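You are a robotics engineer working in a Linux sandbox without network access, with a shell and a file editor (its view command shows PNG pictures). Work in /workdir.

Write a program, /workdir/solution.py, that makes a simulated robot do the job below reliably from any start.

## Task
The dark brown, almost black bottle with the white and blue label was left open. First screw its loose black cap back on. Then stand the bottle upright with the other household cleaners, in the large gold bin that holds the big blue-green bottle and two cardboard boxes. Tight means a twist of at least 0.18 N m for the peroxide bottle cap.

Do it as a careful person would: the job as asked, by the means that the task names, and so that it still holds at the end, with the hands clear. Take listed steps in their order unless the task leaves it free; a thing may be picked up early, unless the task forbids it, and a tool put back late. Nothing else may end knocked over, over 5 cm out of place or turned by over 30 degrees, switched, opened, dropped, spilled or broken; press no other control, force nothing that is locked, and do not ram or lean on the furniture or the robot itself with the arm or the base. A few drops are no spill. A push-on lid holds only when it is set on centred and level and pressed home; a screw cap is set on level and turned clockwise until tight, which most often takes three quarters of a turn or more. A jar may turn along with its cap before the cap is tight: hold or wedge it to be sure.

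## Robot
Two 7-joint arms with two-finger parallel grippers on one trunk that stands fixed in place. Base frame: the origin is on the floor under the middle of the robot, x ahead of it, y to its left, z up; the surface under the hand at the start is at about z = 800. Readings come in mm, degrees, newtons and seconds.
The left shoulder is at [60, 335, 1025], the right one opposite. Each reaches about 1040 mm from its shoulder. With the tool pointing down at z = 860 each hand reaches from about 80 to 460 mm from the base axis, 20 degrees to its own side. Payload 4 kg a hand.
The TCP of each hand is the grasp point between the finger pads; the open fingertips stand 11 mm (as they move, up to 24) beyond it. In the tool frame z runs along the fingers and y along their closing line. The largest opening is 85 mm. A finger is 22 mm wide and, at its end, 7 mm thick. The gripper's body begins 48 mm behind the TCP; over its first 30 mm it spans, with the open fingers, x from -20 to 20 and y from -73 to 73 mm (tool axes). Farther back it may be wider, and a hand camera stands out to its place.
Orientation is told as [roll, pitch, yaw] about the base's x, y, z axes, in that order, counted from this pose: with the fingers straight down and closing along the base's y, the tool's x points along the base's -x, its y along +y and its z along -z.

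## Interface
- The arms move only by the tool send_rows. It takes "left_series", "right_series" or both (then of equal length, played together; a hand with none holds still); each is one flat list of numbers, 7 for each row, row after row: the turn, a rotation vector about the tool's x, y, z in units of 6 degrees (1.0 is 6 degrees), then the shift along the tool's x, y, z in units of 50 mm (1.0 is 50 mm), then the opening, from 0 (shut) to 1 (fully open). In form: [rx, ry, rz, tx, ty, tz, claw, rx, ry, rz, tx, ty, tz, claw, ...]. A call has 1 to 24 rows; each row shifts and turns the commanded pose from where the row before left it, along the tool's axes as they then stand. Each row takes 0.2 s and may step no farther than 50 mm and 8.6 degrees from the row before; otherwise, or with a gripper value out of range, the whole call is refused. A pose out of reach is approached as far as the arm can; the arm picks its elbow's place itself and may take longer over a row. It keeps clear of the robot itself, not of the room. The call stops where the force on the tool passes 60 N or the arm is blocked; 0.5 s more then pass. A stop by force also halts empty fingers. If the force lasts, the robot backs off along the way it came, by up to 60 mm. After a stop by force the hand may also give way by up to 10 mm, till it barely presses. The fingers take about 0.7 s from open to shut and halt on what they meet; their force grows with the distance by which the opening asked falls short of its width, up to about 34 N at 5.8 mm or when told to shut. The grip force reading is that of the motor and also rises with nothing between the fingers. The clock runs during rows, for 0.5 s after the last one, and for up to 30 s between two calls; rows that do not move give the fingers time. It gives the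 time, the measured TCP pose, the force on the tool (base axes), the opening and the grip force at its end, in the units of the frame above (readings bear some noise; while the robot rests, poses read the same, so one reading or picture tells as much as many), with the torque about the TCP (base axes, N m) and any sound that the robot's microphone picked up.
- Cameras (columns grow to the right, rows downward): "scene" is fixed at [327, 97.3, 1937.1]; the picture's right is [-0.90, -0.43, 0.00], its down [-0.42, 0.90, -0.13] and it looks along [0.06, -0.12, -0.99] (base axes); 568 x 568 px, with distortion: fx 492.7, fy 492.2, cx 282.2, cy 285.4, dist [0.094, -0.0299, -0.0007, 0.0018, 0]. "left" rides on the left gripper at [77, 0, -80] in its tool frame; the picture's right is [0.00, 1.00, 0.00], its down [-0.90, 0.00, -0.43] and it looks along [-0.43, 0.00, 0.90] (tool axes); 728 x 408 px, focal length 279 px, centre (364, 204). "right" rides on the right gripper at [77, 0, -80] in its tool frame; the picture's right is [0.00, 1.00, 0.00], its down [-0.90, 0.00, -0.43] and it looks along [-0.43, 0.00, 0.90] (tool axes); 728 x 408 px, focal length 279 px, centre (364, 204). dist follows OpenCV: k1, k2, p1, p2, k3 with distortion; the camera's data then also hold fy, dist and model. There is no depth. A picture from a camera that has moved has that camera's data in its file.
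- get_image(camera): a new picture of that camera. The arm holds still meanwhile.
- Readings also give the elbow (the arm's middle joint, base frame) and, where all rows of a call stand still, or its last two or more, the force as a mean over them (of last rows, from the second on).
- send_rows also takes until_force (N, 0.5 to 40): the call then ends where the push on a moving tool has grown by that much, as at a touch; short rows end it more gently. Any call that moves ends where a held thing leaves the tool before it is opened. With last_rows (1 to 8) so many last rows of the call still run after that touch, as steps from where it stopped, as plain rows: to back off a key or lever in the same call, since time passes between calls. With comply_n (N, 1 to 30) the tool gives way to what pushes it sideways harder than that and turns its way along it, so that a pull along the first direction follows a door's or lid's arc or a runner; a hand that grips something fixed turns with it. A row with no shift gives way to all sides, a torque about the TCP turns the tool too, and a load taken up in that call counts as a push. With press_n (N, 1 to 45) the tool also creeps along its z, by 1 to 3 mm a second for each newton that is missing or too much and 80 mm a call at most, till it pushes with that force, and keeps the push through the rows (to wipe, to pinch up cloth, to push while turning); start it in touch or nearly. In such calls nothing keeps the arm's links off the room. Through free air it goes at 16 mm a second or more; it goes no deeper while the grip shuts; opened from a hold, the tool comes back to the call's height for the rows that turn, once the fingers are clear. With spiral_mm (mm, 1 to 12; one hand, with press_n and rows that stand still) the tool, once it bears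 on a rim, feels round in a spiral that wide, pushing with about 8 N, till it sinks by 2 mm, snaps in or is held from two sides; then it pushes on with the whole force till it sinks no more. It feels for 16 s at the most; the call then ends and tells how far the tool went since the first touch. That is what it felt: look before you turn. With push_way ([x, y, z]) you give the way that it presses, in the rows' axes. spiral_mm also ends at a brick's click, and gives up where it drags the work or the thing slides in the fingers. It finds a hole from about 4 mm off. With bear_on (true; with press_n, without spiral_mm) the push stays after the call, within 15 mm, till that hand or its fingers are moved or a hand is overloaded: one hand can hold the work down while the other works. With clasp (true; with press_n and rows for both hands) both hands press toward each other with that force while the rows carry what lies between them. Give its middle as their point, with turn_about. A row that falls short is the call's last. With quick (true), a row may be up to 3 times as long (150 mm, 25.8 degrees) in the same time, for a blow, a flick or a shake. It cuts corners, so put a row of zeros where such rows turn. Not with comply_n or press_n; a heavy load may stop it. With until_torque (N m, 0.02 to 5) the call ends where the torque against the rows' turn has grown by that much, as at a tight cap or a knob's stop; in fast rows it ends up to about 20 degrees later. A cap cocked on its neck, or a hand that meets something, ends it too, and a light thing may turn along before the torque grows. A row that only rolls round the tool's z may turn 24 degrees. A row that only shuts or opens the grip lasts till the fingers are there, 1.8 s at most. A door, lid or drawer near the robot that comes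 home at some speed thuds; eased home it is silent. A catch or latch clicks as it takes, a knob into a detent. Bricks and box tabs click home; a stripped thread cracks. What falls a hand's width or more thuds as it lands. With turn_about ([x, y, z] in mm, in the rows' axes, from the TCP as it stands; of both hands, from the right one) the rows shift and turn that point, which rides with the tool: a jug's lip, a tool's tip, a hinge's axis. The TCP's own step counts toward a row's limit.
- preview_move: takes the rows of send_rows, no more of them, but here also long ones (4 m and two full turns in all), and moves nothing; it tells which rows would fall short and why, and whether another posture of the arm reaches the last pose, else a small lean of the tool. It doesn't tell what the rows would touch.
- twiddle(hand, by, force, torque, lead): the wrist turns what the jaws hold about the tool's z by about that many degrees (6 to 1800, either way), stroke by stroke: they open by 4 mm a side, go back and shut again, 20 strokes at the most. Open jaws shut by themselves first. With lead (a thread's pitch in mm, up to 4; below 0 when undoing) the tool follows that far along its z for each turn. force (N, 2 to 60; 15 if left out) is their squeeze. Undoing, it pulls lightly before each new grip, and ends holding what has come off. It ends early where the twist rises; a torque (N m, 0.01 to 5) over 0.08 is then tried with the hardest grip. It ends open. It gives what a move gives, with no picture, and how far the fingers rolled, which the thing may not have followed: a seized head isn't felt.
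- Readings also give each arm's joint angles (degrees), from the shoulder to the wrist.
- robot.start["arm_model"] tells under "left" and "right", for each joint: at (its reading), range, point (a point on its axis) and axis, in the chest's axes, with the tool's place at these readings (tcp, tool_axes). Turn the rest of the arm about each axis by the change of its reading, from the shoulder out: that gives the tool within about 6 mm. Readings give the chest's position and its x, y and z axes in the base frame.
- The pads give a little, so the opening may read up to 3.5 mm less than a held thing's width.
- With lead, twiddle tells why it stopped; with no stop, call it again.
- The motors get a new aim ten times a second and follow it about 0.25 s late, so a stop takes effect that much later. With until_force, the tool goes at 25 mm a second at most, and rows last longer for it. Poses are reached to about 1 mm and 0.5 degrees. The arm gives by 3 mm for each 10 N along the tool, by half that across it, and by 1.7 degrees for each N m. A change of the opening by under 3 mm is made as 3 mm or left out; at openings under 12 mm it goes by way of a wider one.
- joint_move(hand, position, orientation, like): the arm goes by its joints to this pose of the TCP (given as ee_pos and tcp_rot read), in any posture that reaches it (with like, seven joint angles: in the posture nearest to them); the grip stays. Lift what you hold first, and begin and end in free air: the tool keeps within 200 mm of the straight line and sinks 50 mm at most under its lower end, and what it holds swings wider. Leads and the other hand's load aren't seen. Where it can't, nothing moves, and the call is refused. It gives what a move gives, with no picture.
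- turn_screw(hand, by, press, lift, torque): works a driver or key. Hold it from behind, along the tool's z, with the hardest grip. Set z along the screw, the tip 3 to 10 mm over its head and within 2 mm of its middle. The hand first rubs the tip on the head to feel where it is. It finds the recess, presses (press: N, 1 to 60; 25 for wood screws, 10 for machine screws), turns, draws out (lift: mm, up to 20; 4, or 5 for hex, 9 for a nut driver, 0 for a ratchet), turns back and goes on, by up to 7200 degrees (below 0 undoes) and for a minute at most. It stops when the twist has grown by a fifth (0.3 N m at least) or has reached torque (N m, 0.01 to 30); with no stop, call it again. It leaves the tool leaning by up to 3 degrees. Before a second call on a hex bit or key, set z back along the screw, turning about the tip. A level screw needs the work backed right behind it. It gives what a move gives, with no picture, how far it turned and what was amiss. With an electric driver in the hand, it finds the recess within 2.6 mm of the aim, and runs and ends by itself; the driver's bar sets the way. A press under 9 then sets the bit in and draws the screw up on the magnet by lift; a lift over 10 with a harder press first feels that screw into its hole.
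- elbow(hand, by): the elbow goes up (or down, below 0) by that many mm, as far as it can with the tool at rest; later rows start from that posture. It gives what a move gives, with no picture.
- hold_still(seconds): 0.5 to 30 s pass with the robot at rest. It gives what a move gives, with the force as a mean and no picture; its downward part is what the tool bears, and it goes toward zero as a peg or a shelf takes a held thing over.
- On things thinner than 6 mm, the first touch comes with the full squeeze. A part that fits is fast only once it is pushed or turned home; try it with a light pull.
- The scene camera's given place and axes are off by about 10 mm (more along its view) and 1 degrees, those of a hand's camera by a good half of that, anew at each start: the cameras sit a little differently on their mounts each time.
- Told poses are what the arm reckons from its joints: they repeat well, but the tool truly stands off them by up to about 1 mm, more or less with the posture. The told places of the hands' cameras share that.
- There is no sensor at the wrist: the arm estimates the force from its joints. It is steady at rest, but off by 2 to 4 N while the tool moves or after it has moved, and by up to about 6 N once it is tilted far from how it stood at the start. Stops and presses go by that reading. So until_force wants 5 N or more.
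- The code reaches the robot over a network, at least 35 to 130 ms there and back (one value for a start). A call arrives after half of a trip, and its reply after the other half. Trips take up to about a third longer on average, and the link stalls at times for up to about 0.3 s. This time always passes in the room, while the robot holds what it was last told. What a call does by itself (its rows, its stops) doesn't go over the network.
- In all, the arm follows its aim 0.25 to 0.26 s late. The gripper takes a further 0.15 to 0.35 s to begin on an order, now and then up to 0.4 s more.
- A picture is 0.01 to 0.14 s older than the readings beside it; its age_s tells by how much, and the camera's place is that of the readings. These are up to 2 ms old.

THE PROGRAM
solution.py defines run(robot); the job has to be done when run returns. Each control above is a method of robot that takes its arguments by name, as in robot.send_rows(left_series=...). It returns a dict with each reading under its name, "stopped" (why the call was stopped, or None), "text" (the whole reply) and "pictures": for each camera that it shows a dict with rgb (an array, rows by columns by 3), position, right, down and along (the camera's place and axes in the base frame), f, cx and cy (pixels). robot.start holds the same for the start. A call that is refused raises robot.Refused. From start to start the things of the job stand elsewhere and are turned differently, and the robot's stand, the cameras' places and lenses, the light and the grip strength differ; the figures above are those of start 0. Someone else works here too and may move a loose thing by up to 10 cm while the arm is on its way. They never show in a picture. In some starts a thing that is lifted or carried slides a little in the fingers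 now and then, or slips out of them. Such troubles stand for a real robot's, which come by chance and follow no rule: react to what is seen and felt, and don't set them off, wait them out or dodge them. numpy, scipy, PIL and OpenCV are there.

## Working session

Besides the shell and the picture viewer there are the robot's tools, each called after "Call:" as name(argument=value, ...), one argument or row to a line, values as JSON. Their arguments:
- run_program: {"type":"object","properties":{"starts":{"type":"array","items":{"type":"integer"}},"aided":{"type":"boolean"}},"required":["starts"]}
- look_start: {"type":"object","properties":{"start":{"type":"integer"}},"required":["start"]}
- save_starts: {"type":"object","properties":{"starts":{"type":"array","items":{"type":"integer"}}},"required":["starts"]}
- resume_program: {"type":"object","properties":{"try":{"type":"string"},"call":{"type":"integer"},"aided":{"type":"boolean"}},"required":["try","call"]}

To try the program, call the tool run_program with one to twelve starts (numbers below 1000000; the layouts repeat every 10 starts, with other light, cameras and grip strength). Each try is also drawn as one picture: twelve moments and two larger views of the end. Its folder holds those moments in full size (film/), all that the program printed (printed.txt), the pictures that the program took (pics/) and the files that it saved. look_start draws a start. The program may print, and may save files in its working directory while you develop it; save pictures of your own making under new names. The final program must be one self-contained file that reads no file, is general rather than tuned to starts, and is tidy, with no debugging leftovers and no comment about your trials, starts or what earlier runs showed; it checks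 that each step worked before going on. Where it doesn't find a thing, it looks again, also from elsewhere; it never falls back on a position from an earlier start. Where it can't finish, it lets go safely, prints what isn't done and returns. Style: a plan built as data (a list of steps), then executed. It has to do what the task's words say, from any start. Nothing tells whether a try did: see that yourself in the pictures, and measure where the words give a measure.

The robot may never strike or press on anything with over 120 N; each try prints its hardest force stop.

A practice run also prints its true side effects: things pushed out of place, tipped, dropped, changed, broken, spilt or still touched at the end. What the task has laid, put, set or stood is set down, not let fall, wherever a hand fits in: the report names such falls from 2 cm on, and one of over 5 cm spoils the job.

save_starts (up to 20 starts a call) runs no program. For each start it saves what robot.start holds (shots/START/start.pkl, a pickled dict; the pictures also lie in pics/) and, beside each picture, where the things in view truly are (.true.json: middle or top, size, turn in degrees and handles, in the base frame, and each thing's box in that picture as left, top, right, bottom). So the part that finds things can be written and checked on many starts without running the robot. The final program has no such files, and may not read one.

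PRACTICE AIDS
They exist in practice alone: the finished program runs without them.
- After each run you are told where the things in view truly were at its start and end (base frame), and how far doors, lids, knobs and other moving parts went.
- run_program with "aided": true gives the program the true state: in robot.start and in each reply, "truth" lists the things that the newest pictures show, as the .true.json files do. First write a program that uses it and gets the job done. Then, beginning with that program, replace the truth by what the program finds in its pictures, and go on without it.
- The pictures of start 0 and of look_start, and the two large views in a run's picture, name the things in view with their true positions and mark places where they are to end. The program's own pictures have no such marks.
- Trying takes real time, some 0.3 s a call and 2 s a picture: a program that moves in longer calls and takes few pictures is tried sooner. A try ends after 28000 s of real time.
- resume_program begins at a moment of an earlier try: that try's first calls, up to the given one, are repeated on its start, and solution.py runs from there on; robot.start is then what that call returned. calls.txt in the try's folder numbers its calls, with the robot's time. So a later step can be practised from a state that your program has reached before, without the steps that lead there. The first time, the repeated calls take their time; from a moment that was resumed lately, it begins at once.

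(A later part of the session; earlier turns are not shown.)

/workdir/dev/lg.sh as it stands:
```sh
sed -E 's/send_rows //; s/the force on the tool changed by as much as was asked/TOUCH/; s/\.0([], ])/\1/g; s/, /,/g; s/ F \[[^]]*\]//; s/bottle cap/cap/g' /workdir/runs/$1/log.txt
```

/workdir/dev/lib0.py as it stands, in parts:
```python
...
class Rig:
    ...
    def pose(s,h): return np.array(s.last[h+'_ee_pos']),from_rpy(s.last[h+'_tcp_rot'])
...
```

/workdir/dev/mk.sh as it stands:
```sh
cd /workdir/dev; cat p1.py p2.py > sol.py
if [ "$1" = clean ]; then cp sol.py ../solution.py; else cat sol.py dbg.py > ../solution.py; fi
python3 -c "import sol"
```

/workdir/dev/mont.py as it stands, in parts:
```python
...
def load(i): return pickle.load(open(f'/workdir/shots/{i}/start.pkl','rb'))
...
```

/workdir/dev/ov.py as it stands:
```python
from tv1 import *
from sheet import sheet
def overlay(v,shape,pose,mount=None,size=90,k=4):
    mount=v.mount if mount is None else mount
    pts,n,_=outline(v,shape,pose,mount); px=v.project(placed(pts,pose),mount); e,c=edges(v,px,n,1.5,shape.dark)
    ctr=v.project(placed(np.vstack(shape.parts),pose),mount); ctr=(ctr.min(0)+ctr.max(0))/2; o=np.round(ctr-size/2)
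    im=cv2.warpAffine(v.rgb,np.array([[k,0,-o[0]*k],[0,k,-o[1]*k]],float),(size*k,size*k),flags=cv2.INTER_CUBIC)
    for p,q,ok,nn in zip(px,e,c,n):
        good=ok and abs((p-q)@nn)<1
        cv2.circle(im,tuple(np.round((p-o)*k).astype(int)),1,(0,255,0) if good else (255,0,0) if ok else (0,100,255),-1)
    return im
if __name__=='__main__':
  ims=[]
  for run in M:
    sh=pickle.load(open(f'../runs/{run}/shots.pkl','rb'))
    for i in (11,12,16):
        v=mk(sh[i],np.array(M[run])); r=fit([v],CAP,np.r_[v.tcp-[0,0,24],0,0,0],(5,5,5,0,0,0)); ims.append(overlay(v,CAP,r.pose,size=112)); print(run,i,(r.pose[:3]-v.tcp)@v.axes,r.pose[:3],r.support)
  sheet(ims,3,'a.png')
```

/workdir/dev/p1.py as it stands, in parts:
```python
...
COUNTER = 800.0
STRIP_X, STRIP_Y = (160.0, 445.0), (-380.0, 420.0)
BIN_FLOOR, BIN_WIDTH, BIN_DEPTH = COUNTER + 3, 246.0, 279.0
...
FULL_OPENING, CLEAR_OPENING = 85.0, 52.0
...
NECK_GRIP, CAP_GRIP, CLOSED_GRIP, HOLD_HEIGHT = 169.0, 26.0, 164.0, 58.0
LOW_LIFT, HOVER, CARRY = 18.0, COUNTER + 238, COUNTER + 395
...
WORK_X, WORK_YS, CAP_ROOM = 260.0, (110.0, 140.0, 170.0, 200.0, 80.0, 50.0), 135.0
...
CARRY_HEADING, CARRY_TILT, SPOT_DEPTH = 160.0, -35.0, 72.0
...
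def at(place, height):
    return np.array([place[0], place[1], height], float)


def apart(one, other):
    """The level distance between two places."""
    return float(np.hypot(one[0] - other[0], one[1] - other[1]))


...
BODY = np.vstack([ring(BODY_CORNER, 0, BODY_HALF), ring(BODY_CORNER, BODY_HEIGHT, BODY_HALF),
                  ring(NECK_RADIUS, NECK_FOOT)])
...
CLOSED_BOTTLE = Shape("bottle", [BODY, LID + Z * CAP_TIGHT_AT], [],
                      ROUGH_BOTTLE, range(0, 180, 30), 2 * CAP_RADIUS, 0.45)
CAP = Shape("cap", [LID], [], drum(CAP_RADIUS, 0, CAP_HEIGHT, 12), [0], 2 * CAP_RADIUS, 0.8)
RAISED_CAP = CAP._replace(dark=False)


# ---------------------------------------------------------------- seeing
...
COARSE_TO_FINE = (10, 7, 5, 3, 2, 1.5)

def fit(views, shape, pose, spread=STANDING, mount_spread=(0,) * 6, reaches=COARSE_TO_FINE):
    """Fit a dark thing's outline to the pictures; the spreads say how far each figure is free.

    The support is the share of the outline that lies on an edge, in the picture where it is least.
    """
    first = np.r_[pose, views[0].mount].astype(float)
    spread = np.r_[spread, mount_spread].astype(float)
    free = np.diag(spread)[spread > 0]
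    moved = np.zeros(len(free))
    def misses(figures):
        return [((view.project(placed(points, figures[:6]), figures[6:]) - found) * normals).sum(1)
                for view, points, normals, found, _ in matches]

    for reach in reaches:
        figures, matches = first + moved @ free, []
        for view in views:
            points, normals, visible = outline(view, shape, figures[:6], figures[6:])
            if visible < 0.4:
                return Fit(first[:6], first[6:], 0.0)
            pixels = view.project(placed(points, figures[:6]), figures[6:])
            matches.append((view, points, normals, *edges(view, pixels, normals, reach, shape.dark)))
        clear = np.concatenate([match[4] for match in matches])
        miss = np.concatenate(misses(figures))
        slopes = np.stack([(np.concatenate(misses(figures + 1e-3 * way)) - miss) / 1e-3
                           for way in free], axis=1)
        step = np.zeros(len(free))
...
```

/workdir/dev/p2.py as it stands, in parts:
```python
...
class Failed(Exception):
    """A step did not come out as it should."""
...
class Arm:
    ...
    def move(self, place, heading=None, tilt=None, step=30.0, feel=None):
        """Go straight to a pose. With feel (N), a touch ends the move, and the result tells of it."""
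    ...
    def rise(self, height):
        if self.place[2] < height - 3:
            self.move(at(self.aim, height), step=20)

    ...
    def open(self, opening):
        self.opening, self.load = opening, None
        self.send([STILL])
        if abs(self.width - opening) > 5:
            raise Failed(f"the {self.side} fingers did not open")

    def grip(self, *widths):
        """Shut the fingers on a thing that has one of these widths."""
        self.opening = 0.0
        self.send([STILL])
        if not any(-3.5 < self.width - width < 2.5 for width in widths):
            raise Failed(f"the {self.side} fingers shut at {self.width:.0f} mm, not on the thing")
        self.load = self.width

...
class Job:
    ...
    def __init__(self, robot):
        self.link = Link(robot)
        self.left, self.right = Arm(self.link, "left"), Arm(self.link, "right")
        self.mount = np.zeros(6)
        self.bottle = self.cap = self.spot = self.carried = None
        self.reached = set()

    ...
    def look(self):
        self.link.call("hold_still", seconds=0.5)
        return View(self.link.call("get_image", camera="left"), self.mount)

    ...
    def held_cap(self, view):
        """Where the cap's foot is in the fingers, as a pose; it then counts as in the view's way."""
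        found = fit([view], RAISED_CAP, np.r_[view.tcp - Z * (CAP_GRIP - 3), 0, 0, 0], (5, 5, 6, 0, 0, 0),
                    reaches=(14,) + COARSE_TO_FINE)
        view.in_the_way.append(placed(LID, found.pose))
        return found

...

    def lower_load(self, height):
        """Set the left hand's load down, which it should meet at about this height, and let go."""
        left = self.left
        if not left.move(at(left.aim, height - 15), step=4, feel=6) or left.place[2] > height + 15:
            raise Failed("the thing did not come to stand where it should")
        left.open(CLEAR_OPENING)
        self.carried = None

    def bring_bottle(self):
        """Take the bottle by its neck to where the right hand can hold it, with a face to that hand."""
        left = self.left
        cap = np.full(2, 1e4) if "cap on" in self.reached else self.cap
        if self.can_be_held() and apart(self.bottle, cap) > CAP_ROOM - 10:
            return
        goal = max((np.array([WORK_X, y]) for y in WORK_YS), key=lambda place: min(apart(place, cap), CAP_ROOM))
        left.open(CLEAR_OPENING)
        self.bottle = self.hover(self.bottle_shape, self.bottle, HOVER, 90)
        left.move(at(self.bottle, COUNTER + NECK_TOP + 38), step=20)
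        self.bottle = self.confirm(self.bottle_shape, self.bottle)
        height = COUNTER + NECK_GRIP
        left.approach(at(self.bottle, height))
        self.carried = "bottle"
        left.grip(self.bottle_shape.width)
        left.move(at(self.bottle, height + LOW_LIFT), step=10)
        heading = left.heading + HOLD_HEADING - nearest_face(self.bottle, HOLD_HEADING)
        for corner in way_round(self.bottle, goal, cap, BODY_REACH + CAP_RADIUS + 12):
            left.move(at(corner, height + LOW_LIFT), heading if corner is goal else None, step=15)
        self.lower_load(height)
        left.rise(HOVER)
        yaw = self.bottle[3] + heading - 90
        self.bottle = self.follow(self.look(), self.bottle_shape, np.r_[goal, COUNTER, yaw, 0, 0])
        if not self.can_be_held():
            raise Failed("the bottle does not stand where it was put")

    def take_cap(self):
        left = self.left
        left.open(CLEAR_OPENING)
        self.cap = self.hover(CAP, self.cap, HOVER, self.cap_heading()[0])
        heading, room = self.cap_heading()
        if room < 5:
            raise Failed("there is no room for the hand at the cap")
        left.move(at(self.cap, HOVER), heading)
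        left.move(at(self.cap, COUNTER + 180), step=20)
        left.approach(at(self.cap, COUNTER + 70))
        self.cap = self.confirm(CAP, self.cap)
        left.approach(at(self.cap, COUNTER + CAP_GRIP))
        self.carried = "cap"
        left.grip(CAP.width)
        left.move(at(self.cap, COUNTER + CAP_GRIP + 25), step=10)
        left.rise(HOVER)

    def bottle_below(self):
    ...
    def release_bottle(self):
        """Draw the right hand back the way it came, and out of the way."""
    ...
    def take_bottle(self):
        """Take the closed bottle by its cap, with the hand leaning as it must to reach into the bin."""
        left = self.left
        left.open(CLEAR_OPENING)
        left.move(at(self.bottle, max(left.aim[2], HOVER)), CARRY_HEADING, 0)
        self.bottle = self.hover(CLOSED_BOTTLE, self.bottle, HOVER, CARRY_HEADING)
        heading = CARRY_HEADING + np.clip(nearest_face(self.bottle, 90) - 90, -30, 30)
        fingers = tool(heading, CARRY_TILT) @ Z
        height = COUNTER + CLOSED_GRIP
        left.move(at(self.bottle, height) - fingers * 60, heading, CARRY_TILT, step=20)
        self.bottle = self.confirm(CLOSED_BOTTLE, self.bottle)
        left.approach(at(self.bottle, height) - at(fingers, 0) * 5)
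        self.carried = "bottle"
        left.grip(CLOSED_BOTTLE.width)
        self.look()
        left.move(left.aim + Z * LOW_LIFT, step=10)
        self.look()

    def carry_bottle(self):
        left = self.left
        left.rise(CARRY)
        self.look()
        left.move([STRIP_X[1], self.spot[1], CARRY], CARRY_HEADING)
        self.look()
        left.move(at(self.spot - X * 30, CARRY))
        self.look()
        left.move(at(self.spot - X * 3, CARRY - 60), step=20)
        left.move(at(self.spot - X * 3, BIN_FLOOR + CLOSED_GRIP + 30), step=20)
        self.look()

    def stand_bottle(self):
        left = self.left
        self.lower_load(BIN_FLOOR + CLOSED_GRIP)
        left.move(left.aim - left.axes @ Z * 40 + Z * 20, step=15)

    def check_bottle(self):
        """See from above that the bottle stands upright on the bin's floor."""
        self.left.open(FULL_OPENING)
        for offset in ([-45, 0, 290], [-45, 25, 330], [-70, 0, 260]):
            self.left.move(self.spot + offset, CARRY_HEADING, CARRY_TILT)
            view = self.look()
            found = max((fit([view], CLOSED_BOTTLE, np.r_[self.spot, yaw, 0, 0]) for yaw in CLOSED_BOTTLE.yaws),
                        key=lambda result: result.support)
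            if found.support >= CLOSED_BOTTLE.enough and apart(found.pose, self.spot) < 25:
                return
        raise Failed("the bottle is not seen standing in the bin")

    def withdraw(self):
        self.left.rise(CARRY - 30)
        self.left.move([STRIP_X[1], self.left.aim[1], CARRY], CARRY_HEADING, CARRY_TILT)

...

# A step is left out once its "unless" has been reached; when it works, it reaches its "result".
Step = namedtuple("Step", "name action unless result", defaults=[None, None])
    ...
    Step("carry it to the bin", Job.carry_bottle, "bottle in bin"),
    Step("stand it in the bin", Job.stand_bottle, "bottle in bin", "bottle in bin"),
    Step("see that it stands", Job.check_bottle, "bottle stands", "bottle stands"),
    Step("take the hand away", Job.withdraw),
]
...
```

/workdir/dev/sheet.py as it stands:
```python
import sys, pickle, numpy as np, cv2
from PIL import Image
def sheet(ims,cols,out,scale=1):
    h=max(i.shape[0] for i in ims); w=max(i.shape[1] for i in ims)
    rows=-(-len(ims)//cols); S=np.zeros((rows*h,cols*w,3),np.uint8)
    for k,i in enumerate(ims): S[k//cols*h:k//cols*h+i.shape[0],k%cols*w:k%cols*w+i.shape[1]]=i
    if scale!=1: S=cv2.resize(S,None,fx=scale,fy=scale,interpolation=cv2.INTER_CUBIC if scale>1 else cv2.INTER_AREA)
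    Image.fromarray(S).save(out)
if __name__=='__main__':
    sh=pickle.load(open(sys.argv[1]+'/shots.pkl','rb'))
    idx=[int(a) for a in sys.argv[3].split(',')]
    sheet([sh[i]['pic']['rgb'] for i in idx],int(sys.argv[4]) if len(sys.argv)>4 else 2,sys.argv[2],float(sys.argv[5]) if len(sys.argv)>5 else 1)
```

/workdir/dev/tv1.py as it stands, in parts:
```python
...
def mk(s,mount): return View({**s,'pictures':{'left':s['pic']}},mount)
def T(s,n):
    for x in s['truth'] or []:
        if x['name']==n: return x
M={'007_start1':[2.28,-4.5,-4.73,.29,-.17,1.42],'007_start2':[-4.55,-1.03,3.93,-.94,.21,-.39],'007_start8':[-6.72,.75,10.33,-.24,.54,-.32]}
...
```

Call:
run_program(
  starts=[0,1],
  aided=true,
)

```text
start 0: the program ran to its end; ended at 245 s after 145 calls; force stops 0; side effects: peroxide/cap is still touched; picture: runs/010_start0/film.png
truly, at the start (base frame, mm): peroxide bottle middle [300.0, 55.0, 880.0], turned -92.0 degrees; household cleaner bin top [855.0, 58.0, 803.0], turned -90.0 degrees; pine hand soap bottle pump middle [494.0, 248.0, 973.0], slid to -0.0 (shut 0.0, open 13.0); small sanitizer bottle pump middle [485.0, 164.0, 959.0], slid to -0.0 (shut 0.0, open 13.0); pumpkin hand wash bottle pump middle [566.0, 243.0, 977.0], slid to -0.0 (shut 0.0, open 13.0); large sanitizer bottle pump middle [642.0, 165.0, 1054.0], slid to -0.0 (shut 0.0, open 13.0); sanitizer spray bottle trigger middle [508.0, 208.0, 916.0], turned to -0.0 degrees (shut 0.0, open 20.0); foaming soap bottle pump middle [638.0, 252.0, 956.0], slid to -0.0 (shut 0.0, open 13.0); small sanitizer bottle middle [489.0, 158.0, 869.0], turned -90.0 degrees; sanitizer spray bottle middle [521.0, 200.0, 875.0], turned -90.0 degrees; pine hand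 soap bottle middle [499.0, 246.0, 876.0], turned -80.0 degrees; red checked tin middle [607.0, 159.0, 895.0], turned -91.0 degrees; pumpkin hand wash bottle middle [567.0, 248.0, 878.0], turned -80.0 degrees; toothbrush middle [563.0, 88.0, 867.0], turned 0.0 degrees; toothbrush middle [557.0, 74.0, 866.0], turned 0.0 degrees; large sanitizer bottle middle [649.0, 171.0, 917.0], turned -90.0 degrees
truly, at the end (base frame, mm): peroxide bottle middle [791.0, 19.0, 1083.0], turned -92.0 degrees; household cleaner bin top [855.0, 58.0, 803.0], turned -90.0 degrees; peroxide bottle cap middle [790.0, 19.0, 1158.0], turned -121.0 degrees; floor cleaner cap middle [907.0, -13.0, 1041.0], turned -87.0 degrees; furniture polish can cap middle [876.0, 59.0, 991.0], turned -70.0 degrees; large sanitizer bottle pump middle [642.0, 165.0, 1054.0], slid to -0.0 (shut 0.0, open 13.0); dashboard spray button middle [761.0, 253.0, 1021.0], slid to -0.0 (shut 0.0, open 5.0); floor cleaner bottle middle [907.0, -13.0, 924.0], turned -87.0 degrees; furniture polish can middle [876.0, 59.0, 894.0], turned -70.0 degrees; steam cleaner cap middle [895.0, -200.0, 992.0], turned -98.0 degrees; degreaser spray bottle middle [900.0, 123.0, 934.0], turned -70.0 degrees; spot lifter spray bottle middle [958.0, 29.0, 923.0], turned -88.0 degrees; dryer sheet box middle [966.0, -25.0, 922.0], turned -90.0 degrees; wrapped white sponge pack middle [655.0, -17.0, 890.0]; car wax bottle cap middle [817.0, 266.0, 961.0], turned -60.0 degrees; cleaning rag middle [484.0, -429.0, 805.0], its own corners [[420.0, -362.0, 801.0], [419.0, -366.0, 803.0], [416.0, -367.0, 805.0], [425.0, -361.0, 808.0]], 27% lying open
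truly, parts that move: pine hand soap bottle pump slides from 0 (shut) to 13 (open) mm: -0 at the start, -0 to -0 on the way, -0 at the end; small sanitizer bottle pump slides from 0 (shut) to 13 (open) mm: -0 at the start, -0 to -0 on the way, -0 at the end; pumpkin hand wash bottle pump slides from 0 (shut) to 13 (open) mm: -0 at the start, -0 to -0 on the way, -0 at the end; large sanitizer bottle pump slides from 0 (shut) to 13 (open) mm: -0 at the start, -0 to -0 on the way, -0 at the end; sanitizer spray bottle trigger turns from 0 (shut) to 20 (open) degrees: -0 at the start, -0 to -0 on the way, -0 at the end; foaming soap bottle pump slides from 0 (shut) to 13 (open) mm: -0 at the start, -0 to -0 on the way, -0 at the end; dashboard spray button slides from 0 (shut) to 5 (open) mm: -0 at the start, -0 to -0 on the way, -0 at the end; degreaser spray bottle trigger turns from 0 (shut) to 20 (open) degrees: -0 at the start, -0 to -0 on the way, -0 at the end
Could not bring the bottle to the right hand: the thing slipped out of the left fingers.
Could not stand it in the bin: the thing did not come to stand where it should.
Could not free the hands: the left hand fell short of [ 787.   20. 1195.].
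Not done: the bottle is not standing in the bin.

start 1: the program ran to its end; ended at 225 s after 134 calls; force stops 0; side effects: none; picture: runs/010_start1/film.png
truly, at the start (base frame, mm): peroxide bottle middle [321.0, 86.0, 880.0], turned 118.0 degrees; household cleaner bin top [855.0, 108.0, 803.0], turned -90.0 degrees; small sanitizer bottle pump middle [485.0, 214.0, 959.0], slid to -0.0 (shut 0.0, open 13.0); pine hand soap bottle pump middle [494.0, 298.0, 973.0], slid to -0.0 (shut 0.0, open 13.0); large sanitizer bottle pump middle [642.0, 215.0, 1054.0], slid to -0.0 (shut 0.0, open 13.0); pumpkin hand wash bottle pump middle [566.0, 293.0, 977.0], slid to -0.0 (shut 0.0, open 13.0); sanitizer spray bottle trigger middle [508.0, 258.0, 916.0], turned to -0.0 degrees (shut 0.0, open 20.0); cleaning rag middle [470.0, -124.0, 836.0], its own corners [[500.0, -51.0, 806.0], [496.0, -54.0, 805.0], [492.0, -54.0, 804.0], [482.0, -51.0, 804.0]], 11% lying open; cleaning rag middle [483.0, -127.0, 836.0], its own corners [[514.0, -59.0, 805.0], [511.0, -61.0, 804.0], [507.0, -61.0, 804.0], [501.0, -58.0, 807.0]], 13% lying open; cleaning rag middle [495.0, -121.0, 835.0], its own corners [[529.0, -56.0, 805.0], [526.0, -59.0, 804.0], [522.0, -59.0, 804.0], [516.0, -56.0, 806.0]], 15% lying open; cleaning rag middle [509.0, -124.0, 834.0], its own corners [[544.0, -51.0, 805.0], [541.0, -54.0, 804.0], [538.0, -54.0, 804.0], [531.0, -51.0, 807.0]], 16% lying open; cleaning rag middle [523.0, -126.0, 834.0], its own corners [[559.0, -64.0, 805.0], [556.0, -66.0, 804.0], [552.0, -67.0, 804.0], [546.0, -63.0, 806.0]], 17% lying open; small sanitizer bottle middle [489.0, 208.0, 869.0], turned -90.0 degrees; cleaning rag middle [537.0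, -121.0, 834.0], its own corners [[575.0, -50.0, 805.0], [571.0, -53.0, 804.0], [567.0, -52.0, 804.0], [560.0, -49.0, 806.0]], 17% lying open; sanitizer spray bottle middle [521.0, 250.0, 875.0], turned -90.0 degrees; rag basket middle [571.0, -127.0, 859.0], turned -90.0 degrees
truly, at the end (base frame, mm): peroxide bottle middle [789.0, 70.0, 883.0], turned 90.0 degrees; household cleaner bin top [855.0, 108.0, 803.0], turned -90.0 degrees; small sanitizer bottle pump middle [485.0, 214.0, 959.0], slid to -0.0 (shut 0.0, open 13.0); large sanitizer bottle pump middle [642.0, 215.0, 1054.0], slid to -0.0 (shut 0.0, open 13.0); pine hand soap bottle pump middle [494.0, 298.0, 973.0], slid to -0.0 (shut 0.0, open 13.0); pumpkin hand wash bottle pump middle [566.0, 293.0, 977.0], slid to -0.0 (shut 0.0, open 13.0); cleaning rag middle [484.0, -379.0, 805.0], its own corners [[420.0, -312.0, 801.0], [419.0, -316.0, 803.0], [416.0, -317.0, 805.0], [425.0, -311.0, 808.0]], 27% lying open; scrub sponge middle [485.0, -540.0, 811.0]; dish wand handle middle [572.0, 103.0, 870.0], turned 0.0 degrees; toothbrush middle [557.0, 124.0, 866.0], turned 0.0 degrees; toothbrush middle [563.0, 138.0, 867.0], turned 0.0 degrees; small sanitizer bottle middle [489.0, 208.0, 869.0], turned -90.0 degrees; red checked tin middle [607.0, 209.0, 895.0], turned -91.0 degrees; scrubbing glove middle [548.0, 32.0, 845.0]; wrapped white sponge pack middle [655.0, 33.0, 890.0]; scrubber basket middle [572.0, 62.0, 859.0], turned -90.0 degrees
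truly, parts that move: small sanitizer bottle pump slides from 0 (shut) to 13 (open) mm: -0 at the start, -0 to -0 on the way, -0 at the end; pine hand soap bottle pump slides from 0 (shut) to 13 (open) mm: -0 at the start, -0 to -0 on the way, -0 at the end; large sanitizer bottle pump slides from 0 (shut) to 13 (open) mm: -0 at the start, -0 to -0 on the way, -0 at the end; pumpkin hand wash bottle pump slides from 0 (shut) to 13 (open) mm: -0 at the start, -0 to -0 on the way, -0 at the end; sanitizer spray bottle trigger turns from 0 (shut) to 20 (open) degrees: -0 at the start, -0 to -0 on the way, -0 at the end; foaming soap bottle pump slides from 0 (shut) to 13 (open) mm: -0 at the start, -0 to -0 on the way, -0 at the end; staple remover handle turns from 0 (shut) to 16 (open) degrees: -0 at the start, -0 to -0 on the way, -0 at the end; degreaser spray bottle trigger turns from 0 (shut) to 20 (open) degrees: -0 at the start, -0 to -0 on the way, -0 at the end
Done: the closed bottle stands in the bin.
```

```bash
cd /workdir; sed -i 's/s\/bottle cap\/cap\/g/s\/bottle cap\/cap\/g; s\/stopped in row.*TOUCH.*\/TOUCH\/; s\/ j7 [-0-9.]*\/\/; s\/,0,0\\]\/]\/; s\/\\{.until_force.: ([0-9]+)\\}\/f\\1\//' dev/lg.sh; sh dev/lg.sh 010_start0 | awk '$2=="bring_bottle"||$2=="free_hands"||$2~/take_bottle|carry_bottle|stand_bottle|seat_cap/||$1==">>>"||$1=="TEXT"' | cut -c1-170
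```

```text
20 bring_bottle left  [330,20.3,1130.6] [-0.2,0.3,0.1] w 52.4 
21 bring_bottle left  [300.3,55.5,1037.7] [-0.3,-0.1,89.9] w 52.4 
23 bring_bottle SHOT 6 [('bottle',[300,55,880],-92,0),('cap',[330,-120,808],-90,0)]
24 bring_bottle left  [300.6,55.3,998.2] [-0.2,-0.1,89.7] w 52.4 
26 bring_bottle SHOT 7 [('bottle',[300,55,880],-92,0),('cap',[330,-120,808],-90,0)]
27 bring_bottle left f10 [300.5,55,968.6] [0.1,-0.1,89.9] w 52.4 
28 bring_bottle left  [300.5,55,968.8] [0.1,0,90] w 24.8 
29 bring_bottle left  [299.4,54.4,987.7] [0.1,0,90] w 0 stopped in row 2 (left hand): the held thing left the tool; the commanded pose is now the measured one
>>> Could not bring the bottle to the right hand: the thing slipped out of the left fingers.
30 free_hands left  [299.4,54.5,987.7] [0.1,0,90] w 52.4 
31 free_hands left  [299.5,54.7,1038.3] [0.1,0.1,90] w 52.4 
32 free_hands right  [330.4,-429.7,1099.8] [0.2,-30.2,110] w 85.1 
39 bring_bottle left  [330.1,20.1,1130.2] [0.2,0.1,0] w 52.4 
40 bring_bottle left  [298.3,53.1,1037.4] [0,0.1,90.2] w 52.4 
42 bring_bottle SHOT 10 [('bottle',[298,54,880],-93,0),('cap',[330,-120,808],-90,0)]
43 bring_bottle left  [298.4,53.9,997.7] [0,0,90] w 52.4 
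45 bring_bottle SHOT 11 [('bottle',[298,54,880],-93,0),('cap',[330,-120,808],-90,0)]
46 bring_bottle left f10 [298.7,53.6,969.6] [0,0,90] w 52.4 
47 bring_bottle left  [298.6,53.6,969.6] [-0.1,0,90] w 24.8 
48 bring_bottle left  [298.4,54.2,987] [0,0.1,90.1] w 24.8 
49 bring_bottle left  [260.9,110.4,986.9] [-0.1,0.3,112.4] w 24.8 
50 bring_bottle left f6 [260.5,109.3,969.7] [-0.1,0.2,112.3] w 24.8 TOUCH
51 bring_bottle left  [260.1,109.9,969.8] [-0.1,0.2,112.4] w 52.4 
52 bring_bottle left  [260.7,109.7,1037.8] [-0.1,0.3,112.3] w 52.4 
54 bring_bottle SHOT 12 [('bottle',[260,110,880],-71,0),('cap',[330,-120,808],-90,0)]
79 seat_cap left  [259.7,109.7,1038.5] [0,0,160] w 31.7 
81 seat_cap SHOT 18 [('bottle',[260,110,880],-71,0),('cap',[260,110,1021],-20,0)]
82 seat_cap left  [259.4,109.4,1038.4] [0.2,0.2,80.4] w 31.7 
84 seat_cap SHOT 19 [('bottle',[260,110,880],-71,0),('cap',[259,109,1021],-100,0)]
85 seat_cap left  [260.3,109.9,993.7] [-0.1,-0.2,80] w 31.7 
86 seat_cap left  [260.4,110.3,994] [0,-0.2,80] w 31.7 
87 seat_cap left  [260.4,110.3,993.9] [0,-0.2,80] w 31.7 
88 seat_cap left  [260.4,110,993.9] [0,0.3,79.9] w 31.7 
89 seat_cap left f6 [260.1,109.8,976.5] [0,0.1,79.9] w 31.7 TOUCH
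90 seat_cap left  [260.1,109.8,976.5] [0,0.1,79.9] w 52.4 
     TEXT fingers rolled: 354.0
116 take_bottle left  [736.1,44.6,1164.8] [0,32.2,160] w 52.4 
117 take_bottle left  [259.2,109.4,1165.2] [-0.1,-0.2,159.9] w 52.4 
118 take_bottle left  [259.9,110.1,1037.9] [-0.1,-0.4,159.9] w 52.4 
120 take_bottle SHOT 24 [('bottle',[260,110,880],-71,0),('cap',[260,110,955],-100,0)]
121 take_bottle left  [225.9,109.9,1013.4] [-0.2,35.3,179.5] w 52.4 
123 take_bottle SHOT 25 [('bottle',[260,110,880],-71,0),('cap',[260,110,955],-100,0)]
124 take_bottle left f10 [257,110.3,964.1] [0.5,34.9,179.7] w 52.4 
125 take_bottle left  [257.1,110.1,964.3] [0.6,34.9,179.7] w 31.7 
127 take_bottle SHOT 26 [('bottle',[260,110,880],-71,0),('cap',[260,110,955],-100,0)]
128 take_bottle left  [256.8,109.3,981.8] [-0.3,35,179.2] w 31.7 
130 take_bottle SHOT 27 [('bottle',[262,110,881],-73,1),('cap',[262,109,956],-102,1)]
131 carry_bottle left  [256.5,109.1,1195.6] [-0.3,35,179.2] w 31.7 
133 carry_bottle SHOT 28 [('bottle',[262,110,1095],-73,1),('cap',[262,109,1170],-102,1)]
134 carry_bottle left  [445,19.3,1195.6] [0,34.7,159.9] w 31.7 
136 carry_bottle SHOT 29 [('bottle',[449,18,1095],-92,0),('cap',[449,18,1170],-121,0)]
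137 carry_bottle left  [760,18.9,1195.7] [-0.1,34.9,159.7] w 31.7 
139 carry_bottle SHOT 30 [('bottle',[764,17,1095],-92,0),('cap',[764,17,1170],-121,0)]
140 carry_bottle left  [786.7,20.4,1135.7] [-0.1,35,159.8] w 31.7 
141 carry_bottle left  [787.8,20.5,998.2] [-0.2,35.1,159.8] w 31.7 
143 carry_bottle SHOT 31 [('bottle',[791,18,896],-92,0),('cap',[791,17,972],-121,0)]
144 stand_bottle left f6 [787.3,20.2,983.8] [0,35,159.9] w 31.7 TOUCH
>>> Could not stand it in the bin: the thing did not come to stand where it should.
145 free_hands left  [785.3,21.1,1184.2] [0.2,35.5,160.2] w 31.7 
>>> Could not free the hands: the left hand fell short of [ 787.   20. 1195.].
>>> Not done: the bottle is not standing in the bin.
```

```bash
cd /workdir/dev; sed -i 's/np.vstack(shape.parts),pose/np.vstack(shape.parts+shape.holes),pose/' ov.py; cat > tv6.py <<'E'
from ov import *
ims=[]
for run in sys.argv[1:]:
    sh=pickle.load(open(f'../runs/{run}/shots.pkl','rb')); m=sh[-1]['mount']
    for i,s in enumerate(sh):
        if s['tag'] in('take_bottle','carry_bottle') and s['left_gripper_width']<40:
            v=mk(s,m); c=np.array(T(s,'peroxide bottle cap')['centre'])-[0,0,8.5]; o=[]
            f=at(v.axes@Z,0)
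            fs=[fit([v],RAISED_CAP,np.r_[v.tcp+f*5-Z*dz,0,0,0],(5,5,6,0,0,0)) for dz in (14,22,30)]
            print(run,i,(c-v.tcp).round(1),*[f"{(r.pose[:3]-c).round(1)} {r.support:.2f}" for r in fs]); r=max(fs,key=lambda r:r.support)
            ims.append(overlay(v,RAISED_CAP,r.pose,size=160,k=2))
sheet(ims,4,'a.png')
E
python3 tv6.py 010_start0 010_start1
```

```text
010_start0 26 [  2.9  -0.1 -17.8] [-0.   0.6  1.4] 0.58 [-0.4 -0.  -2.5] 0.60 [-0.5 -0.1 -3. ] 0.56
010_start0 27 [  5.2  -0.5 -34.3] [-0.7  1.2  8.1] 0.63 [-0.7  1.2  8. ] 0.62 [-0.7  1.1  7.8] 0.63
010_start0 28 [  5.4  -0.1 -34.5] [-1.   0.6  9.9] 0.47 [-0.3 -0.4  9. ] 0.56 [ 0.2 -0.2 -0.4] 0.90
010_start0 29 [  4.1  -1.5 -34.2] [0.1 0.6 8.2] 0.60 [0.1 0.6 7.9] 0.60 [0.1 0.6 7.4] 0.59
010_start0 30 [  4.1  -1.9 -34.3] [ 0.7  1.9 24.5] 0.50 [ 0.7  1.9 24.3] 0.53 [ 0.1  1.3 21.6] 0.50
010_start0 31 [  4.1  -2.8 -33.5] [-0.7  0.1 29.1] 0.50 [0.4 2.2 7.5] 0.50 [ 0.3 -1.2  7. ] 0.57
010_start1 22 [  2.8   0.3 -18. ] [ 0.2 -1.7 -1.1] 0.70 [ 0.2 -1.7 -1.2] 0.69 [ 0.2 -1.7 -1.5] 0.69
010_start1 23 [  3.6   0.5 -18.2] [-0.5 -1.7 -0.6] 0.69 [-0.6 -1.6 -0.6] 0.70 [-0.6 -1.6 -0.8] 0.72
010_start1 24 [  2.8  -0.6 -18.1] [1.5 0.5 0.3] 0.71 [1.5 0.5 0.2] 0.73 [ 1.4  0.6 -0.1] 0.66
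010_start1 25 [  2.8  -1.  -18.3] [-0.3 -1.3 -0.1] 0.61 [-0.3 -1.3 -0.5] 0.61 [-0.2 -0.7 -4.6] 0.78
010_start1 26 [  3.6  -1.4 -18. ] [ 0.3 -0.3  0.9] 0.93 [ 0.3 -0.3  0.8] 0.93 [ 0.3 -0.3  0.7] 0.96
010_start1 27 [  2.6  -1.  -18.5] [ 1.1 -1.6  3.3] 0.61 [ 1.1 -1.3  1.9] 0.60 [ 1.2 -1.1  1.1] 0.75
```

View /workdir/dev/a.png

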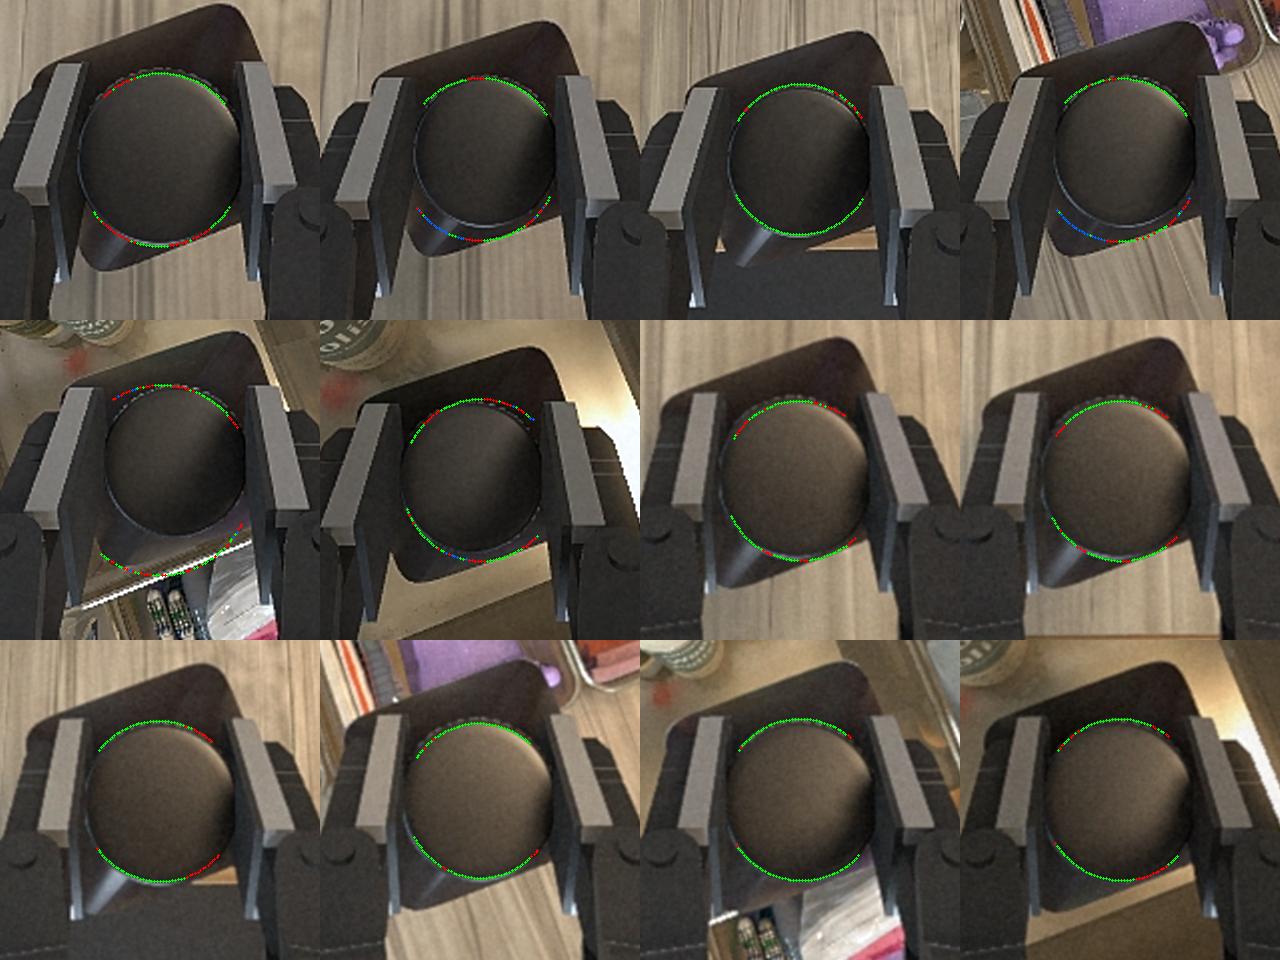

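```bash
cd /workdir/dev; cat > tv6.py <<'E'
from ov import *
B=CLOSED_BOTTLE._replace(parts=[BODY])
for run in sys.argv[1:]:
    sh=pickle.load(open(f'../runs/{run}/shots.pkl','rb')); m=np.array(M[run]) if run in M else sh[-1]['mount']
    for i,s in enumerate(sh):
        if s['tag'] in('take_bottle','carry_bottle','gripped','lift','carry') and s['left_gripper_width']<40:
            v=mk(s,m); t=T(s,'peroxide bottle'); c=np.array(t['centre'])-[0,0,80]; o=[]
            f=at(v.axes@Z,0)
            fs=[fit([v],B,np.r_[v.tcp+f*5-Z*dz,t['yaw']+2,0,0],(3,3,8,3,0,0)) for dz in (164,174)]
            print(run,i,(c-v.tcp).round(1),*[f"{(r.pose[:3]-c).round(1)} {r.support:.2f}" for r in fs])
E
python3 tv6.py 010_start0 010_start1 007_start2 007_start8
```

```text
010_start0 26 [   2.9   -0.1 -164.3] [ 0.4 -0.   0.1] 1.00 [ 0.4 -0.   0.1] 1.00
010_start0 27 [   5.2    0.5 -180.8] [-2.3 -0.5 16.8] 0.00 [ 0.2 -0.  -0.1] 1.00
010_start0 28 [   5.4    0.9 -181. ] [-0.2 -0.2  0.5] 0.74 [-0.2 -0.2  0.4] 0.74
010_start0 29 [   4.1   -1.5 -180.7] [ 0.5  0.2 -0.6] 1.00 [ 0.5  0.2 -0.6] 1.00
010_start0 30 [   4.1   -1.9 -180.8] [-1.4  0.9 16.8] 0.00 [-0.4  1.7 11.3] 0.90
010_start0 31 [   4.1   -1.8 -181. ] [-1.4  0.8 17. ] 0.00 [1.  0.3 0.3] 1.00
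010_start1 22 [   2.8    0.3 -164.5] [ 0.1 -0.3  0.5] 0.00 [ 0.1 -0.3 -9.5] 0.00
010_start1 23 [   3.6    0.5 -164.7] [-0.7 -0.5  0.7] 0.00 [-0.7 -0.5 -9.3] 0.00
010_start1 24 [   2.8   -0.6 -164.6] [0.1 0.6 0.6] 0.00 [ 0.1  0.6 -9.4] 0.00
010_start1 25 [   2.8   -2.  -164.8] [-0.1  1.   0.8] 0.00 [-0.1  1.  -9.2] 0.00
010_start1 26 [   3.6   -1.4 -164.5] [-0.9  0.4  0.5] 0.00 [-0.9  0.4 -9.5] 0.00
010_start1 27 [   2.6   -1.  -165. ] [0.1 0.  1. ] 0.00 [ 0.1  0.  -9. ] 0.00
007_start2 23 [   3.2   -0.2 -163.8] [-0.3  0.2 -0.2] 0.00 [ -0.3   0.2 -10.2] 0.00
007_start2 24 [   2.7   -0.1 -164.3] [0.2 0.1 0.3] 0.00 [ 0.2  0.1 -9.7] 0.00
007_start2 25 [   2.     0.3 -163.6] [ 0.8 -0.3 -0.4] 0.00 [  0.8  -0.3 -10.4] 0.00
007_start2 26 [   2.7   -1.4 -164.1] [0.  0.4 0.1] 0.00 [ 0.   0.4 -9.9] 0.00
007_start2 27 [   3.4   -1.6 -164.8] [-0.7  0.6  0.8] 0.00 [-0.7  0.6 -9.2] 0.00
007_start2 28 [   2.7   -1.2 -164.2] [0.  0.2 0.2] 0.00 [ 0.   0.2 -9.8] 0.00
007_start2 29 [   2.9   -1.5 -163.1] [-0.2  0.5 -0.9] 0.00 [ -0.2   0.5 -10.9] 0.00
007_start8 24 [   3.4   -0.7 -163.8] [0.1 0.8 0.3] 0.89 [0.1 0.8 0.3] 0.89
007_start8 25 [   3.4   -0.4 -163.8] [0.  0.5 0.4] 0.89 [0.  0.5 0.3] 0.89
007_start8 26 [   3.2   -0.5 -163.1] [ 0.2  0.7 -0.2] 0.82 [ 0.2  0.6 -0.3] 0.82
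007_start8 27 [   3.2   -2.5 -164.3] [0.4 1.1 0.7] 0.89 [0.4 1.1 0.6] 0.89
007_start8 28 [   3.1   -2.2 -162.5] [ 0.2  0.9 -0.9] 0.79 [ 0.2  0.9 -0.9] 0.79
007_start8 29 [   3.3   -2.  -164.8] [0.1 0.9 1.3] 0.70 [0.1 0.9 1.2] 0.68
007_start8 30 [   3.5   -1.7 -162.7] [ 0.   0.5 -0.9] 0.89 [ 0.   0.5 -0.9] 0.89
```

```bash
cd /workdir/dev; python3 - <<'E'
s=open('p1.py').read()
s=s.replace("reaches=COARSE_TO_FINE):","reaches=COARSE_TO_FINE,\n        least_visible=0.4):").replace("if visible < 0.4:","if visible < least_visible:")
s=s.replace("RAISED_CAP = CAP._replace(dark=False)\n","RAISED_CAP = CAP._replace(dark=False)\nHANGING_BOTTLE = CLOSED_BOTTLE._replace(parts=[BODY])\n")
open('p1.py','w').write(s)
s=open('p2.py').read()
s=s.replace('''    # Steps
''','''    def held_bottle(self):
        """Where the closed bottle's foot hangs from the hand, or None if that is not clearly seen."""
        view = self.look()
        yaw = self.bottle[3] + self.left.heading - self.grip_heading
        found = max((fit([view], HANGING_BOTTLE, np.r_[view.tcp + X * 3 - Z * (CLOSED_GRIP + slide), yaw, 0, 0],
                         (3, 3, 8, 4, 0, 0), least_visible=0.15) for slide in (0, 12)),
                    key=lambda result: result.support)
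        return found.pose[:3] - view.tcp if found.support > 0.65 else None

    def check_hang(self):
        hanging = self.held_bottle()
        if hanging is not None and -hanging[2] > CLOSED_GRIP + 6:
            raise Failed("the bottle has slid down in the fingers")

    # Steps
''')
s=s.replace("self.bottle = self.cap = self.spot = self.carried = None","self.bottle = self.cap = self.spot = self.carried = self.grip_heading = None")
a=s.index("    def lower_load("); b=s.index("    def bring_bottle")
s=s[:a]+'''    def set_down(self, height, leeway):
        """Lower the left hand's load till it stands, which it should at about this height, and let go."""
        left = self.left
        for _ in range(3):
            if not left.move(at(left.aim, height - 15), step=4, feel=6):
                break
            if left.place[2] < height + leeway:
                left.open(CLEAR_OPENING)
                self.carried = None
                return
        raise Failed("the thing did not come to stand where it should")

'''+s[b:]
s=s.replace("self.lower_load(height)","self.set_down(height, LOW_LIFT - 3)")
s=s.replace('''        left.move(at(self.cap, COUNTER + CAP_GRIP + 25), step=10)
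        left.rise(HOVER)
''','''        left.move(at(self.cap, COUNTER + CAP_GRIP + LOW_LIFT), step=10)
        view = self.look()
        cap = self.held_cap(view)
        if cap.support < 0.6 or apart(cap.pose, view.tcp) > 5 or view.tcp[2] - cap.pose[2] > CAP_GRIP + 5:
            raise Failed("the cap does not sit well in the fingers")
        left.rise(HOVER)
''')
a=s.index("        left.grip(CLOSED_BOTTLE.width)"); b=s.index("    def check_bottle")
s=s[:a]+'''        left.grip(CLOSED_BOTTLE.width)
        self.grip_heading = heading
        left.move(left.aim + Z * LOW_LIFT, step=10)
        self.check_hang()
        left.rise(CARRY)
        self.check_hang()

    def way_into_bin(self):
        """Over the front bins and the rim, then down to where the bottle's foot is inside the bin."""
        return [np.array([STRIP_X[1], self.spot[1], CARRY]), at(self.spot - X * 45, CARRY),
                at(self.spot - X * 10, CARRY - 70)]

    def carry_bottle(self):
        for place in self.way_into_bin():
            self.left.move(place, CARRY_HEADING, step=25)
        self.left.move(at(self.spot, BIN_FLOOR + CLOSED_GRIP + 40), step=15)

    def stand_bottle(self):
        left = self.left
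        hanging = self.held_bottle()
        if hanging is None:
            self.set_down(BIN_FLOOR + CLOSED_GRIP, 22)
        else:
            left.move(at(self.spot - hanging, left.aim[2]))
            self.set_down(BIN_FLOOR - hanging[2], 8)
        self.reached.add("bottle in bin")
        left.move(left.aim - left.axes @ Z * 40 + Z * 20, step=15)

'''+s[b:]
a=s.index("    def withdraw("); b=s.index("# A step is left out")
s=s[:a]+'''    def leave_bin(self):
        """Bring the left hand back over the counter, if it is beyond it."""
        left = self.left
        if left.place[0] > STRIP_X[1] + 10:
            if left.place[2] < CARRY - 75:
                left.move(at(left.aim - X * 10, CARRY - 70), step=15)
            left.move(at(left.aim - X * 35, CARRY), step=20)
            left.move([STRIP_X[1], left.aim[1], CARRY])

    def put_cap_back(self):
        left = self.left
        if apart(left.place, self.bottle) < CAP_ROOM - 30:
            left.rise(HOVER)
            self.release_bottle()
            side = 1 if self.bottle[1] < 0 else -1
            left.move([300, self.bottle[1] + side * (CAP_ROOM + 60), HOVER], 90 if side < 0 else 0)
        if left.place[2] > COUNTER + CAP_GRIP + 35:
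            left.move(at(left.aim, COUNTER + CAP_GRIP + 30), step=20)
        self.set_down(COUNTER + CAP_GRIP, 15)

    def put_bottle_back(self):
        left = self.left
        if left.place[2] > HOVER or left.place[0] > STRIP_X[1]:
            self.leave_bin()
            left.move(at(self.bottle, left.aim[2]))
            left.move(at(self.bottle, COUNTER + NECK_GRIP + 35), step=15)
        self.set_down(COUNTER + CLOSED_GRIP, 24)

    def free_hands(self):
        """Set down what the left hand carries, let go of the bottle, and lift both hands clear."""
        left = self.left
        if left.load and self.carried:
            self.put_cap_back() if self.carried == "cap" else self.put_bottle_back()
        left.open(CLEAR_OPENING)
        self.carried = None
        left.rise(HOVER)
        self.leave_bin()
        self.release_bottle()


'''+s[b:]
s=s.replace("Job.withdraw","Job.leave_bin").replace('''Job.stand_bottle, "bottle in bin", "bottle in bin")''','''Job.stand_bottle, "bottle in bin")''')
open('p2.py','w').write(s)
E
sh mk.sh
cat > sum.sh <<'E'
for r in "$@"; do echo "== $r"; grep -E "^>>>|TEXT|spiral" /workdir/runs/$r/log.txt | cut -c1-150; done
E
```

```text
(no output)
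```

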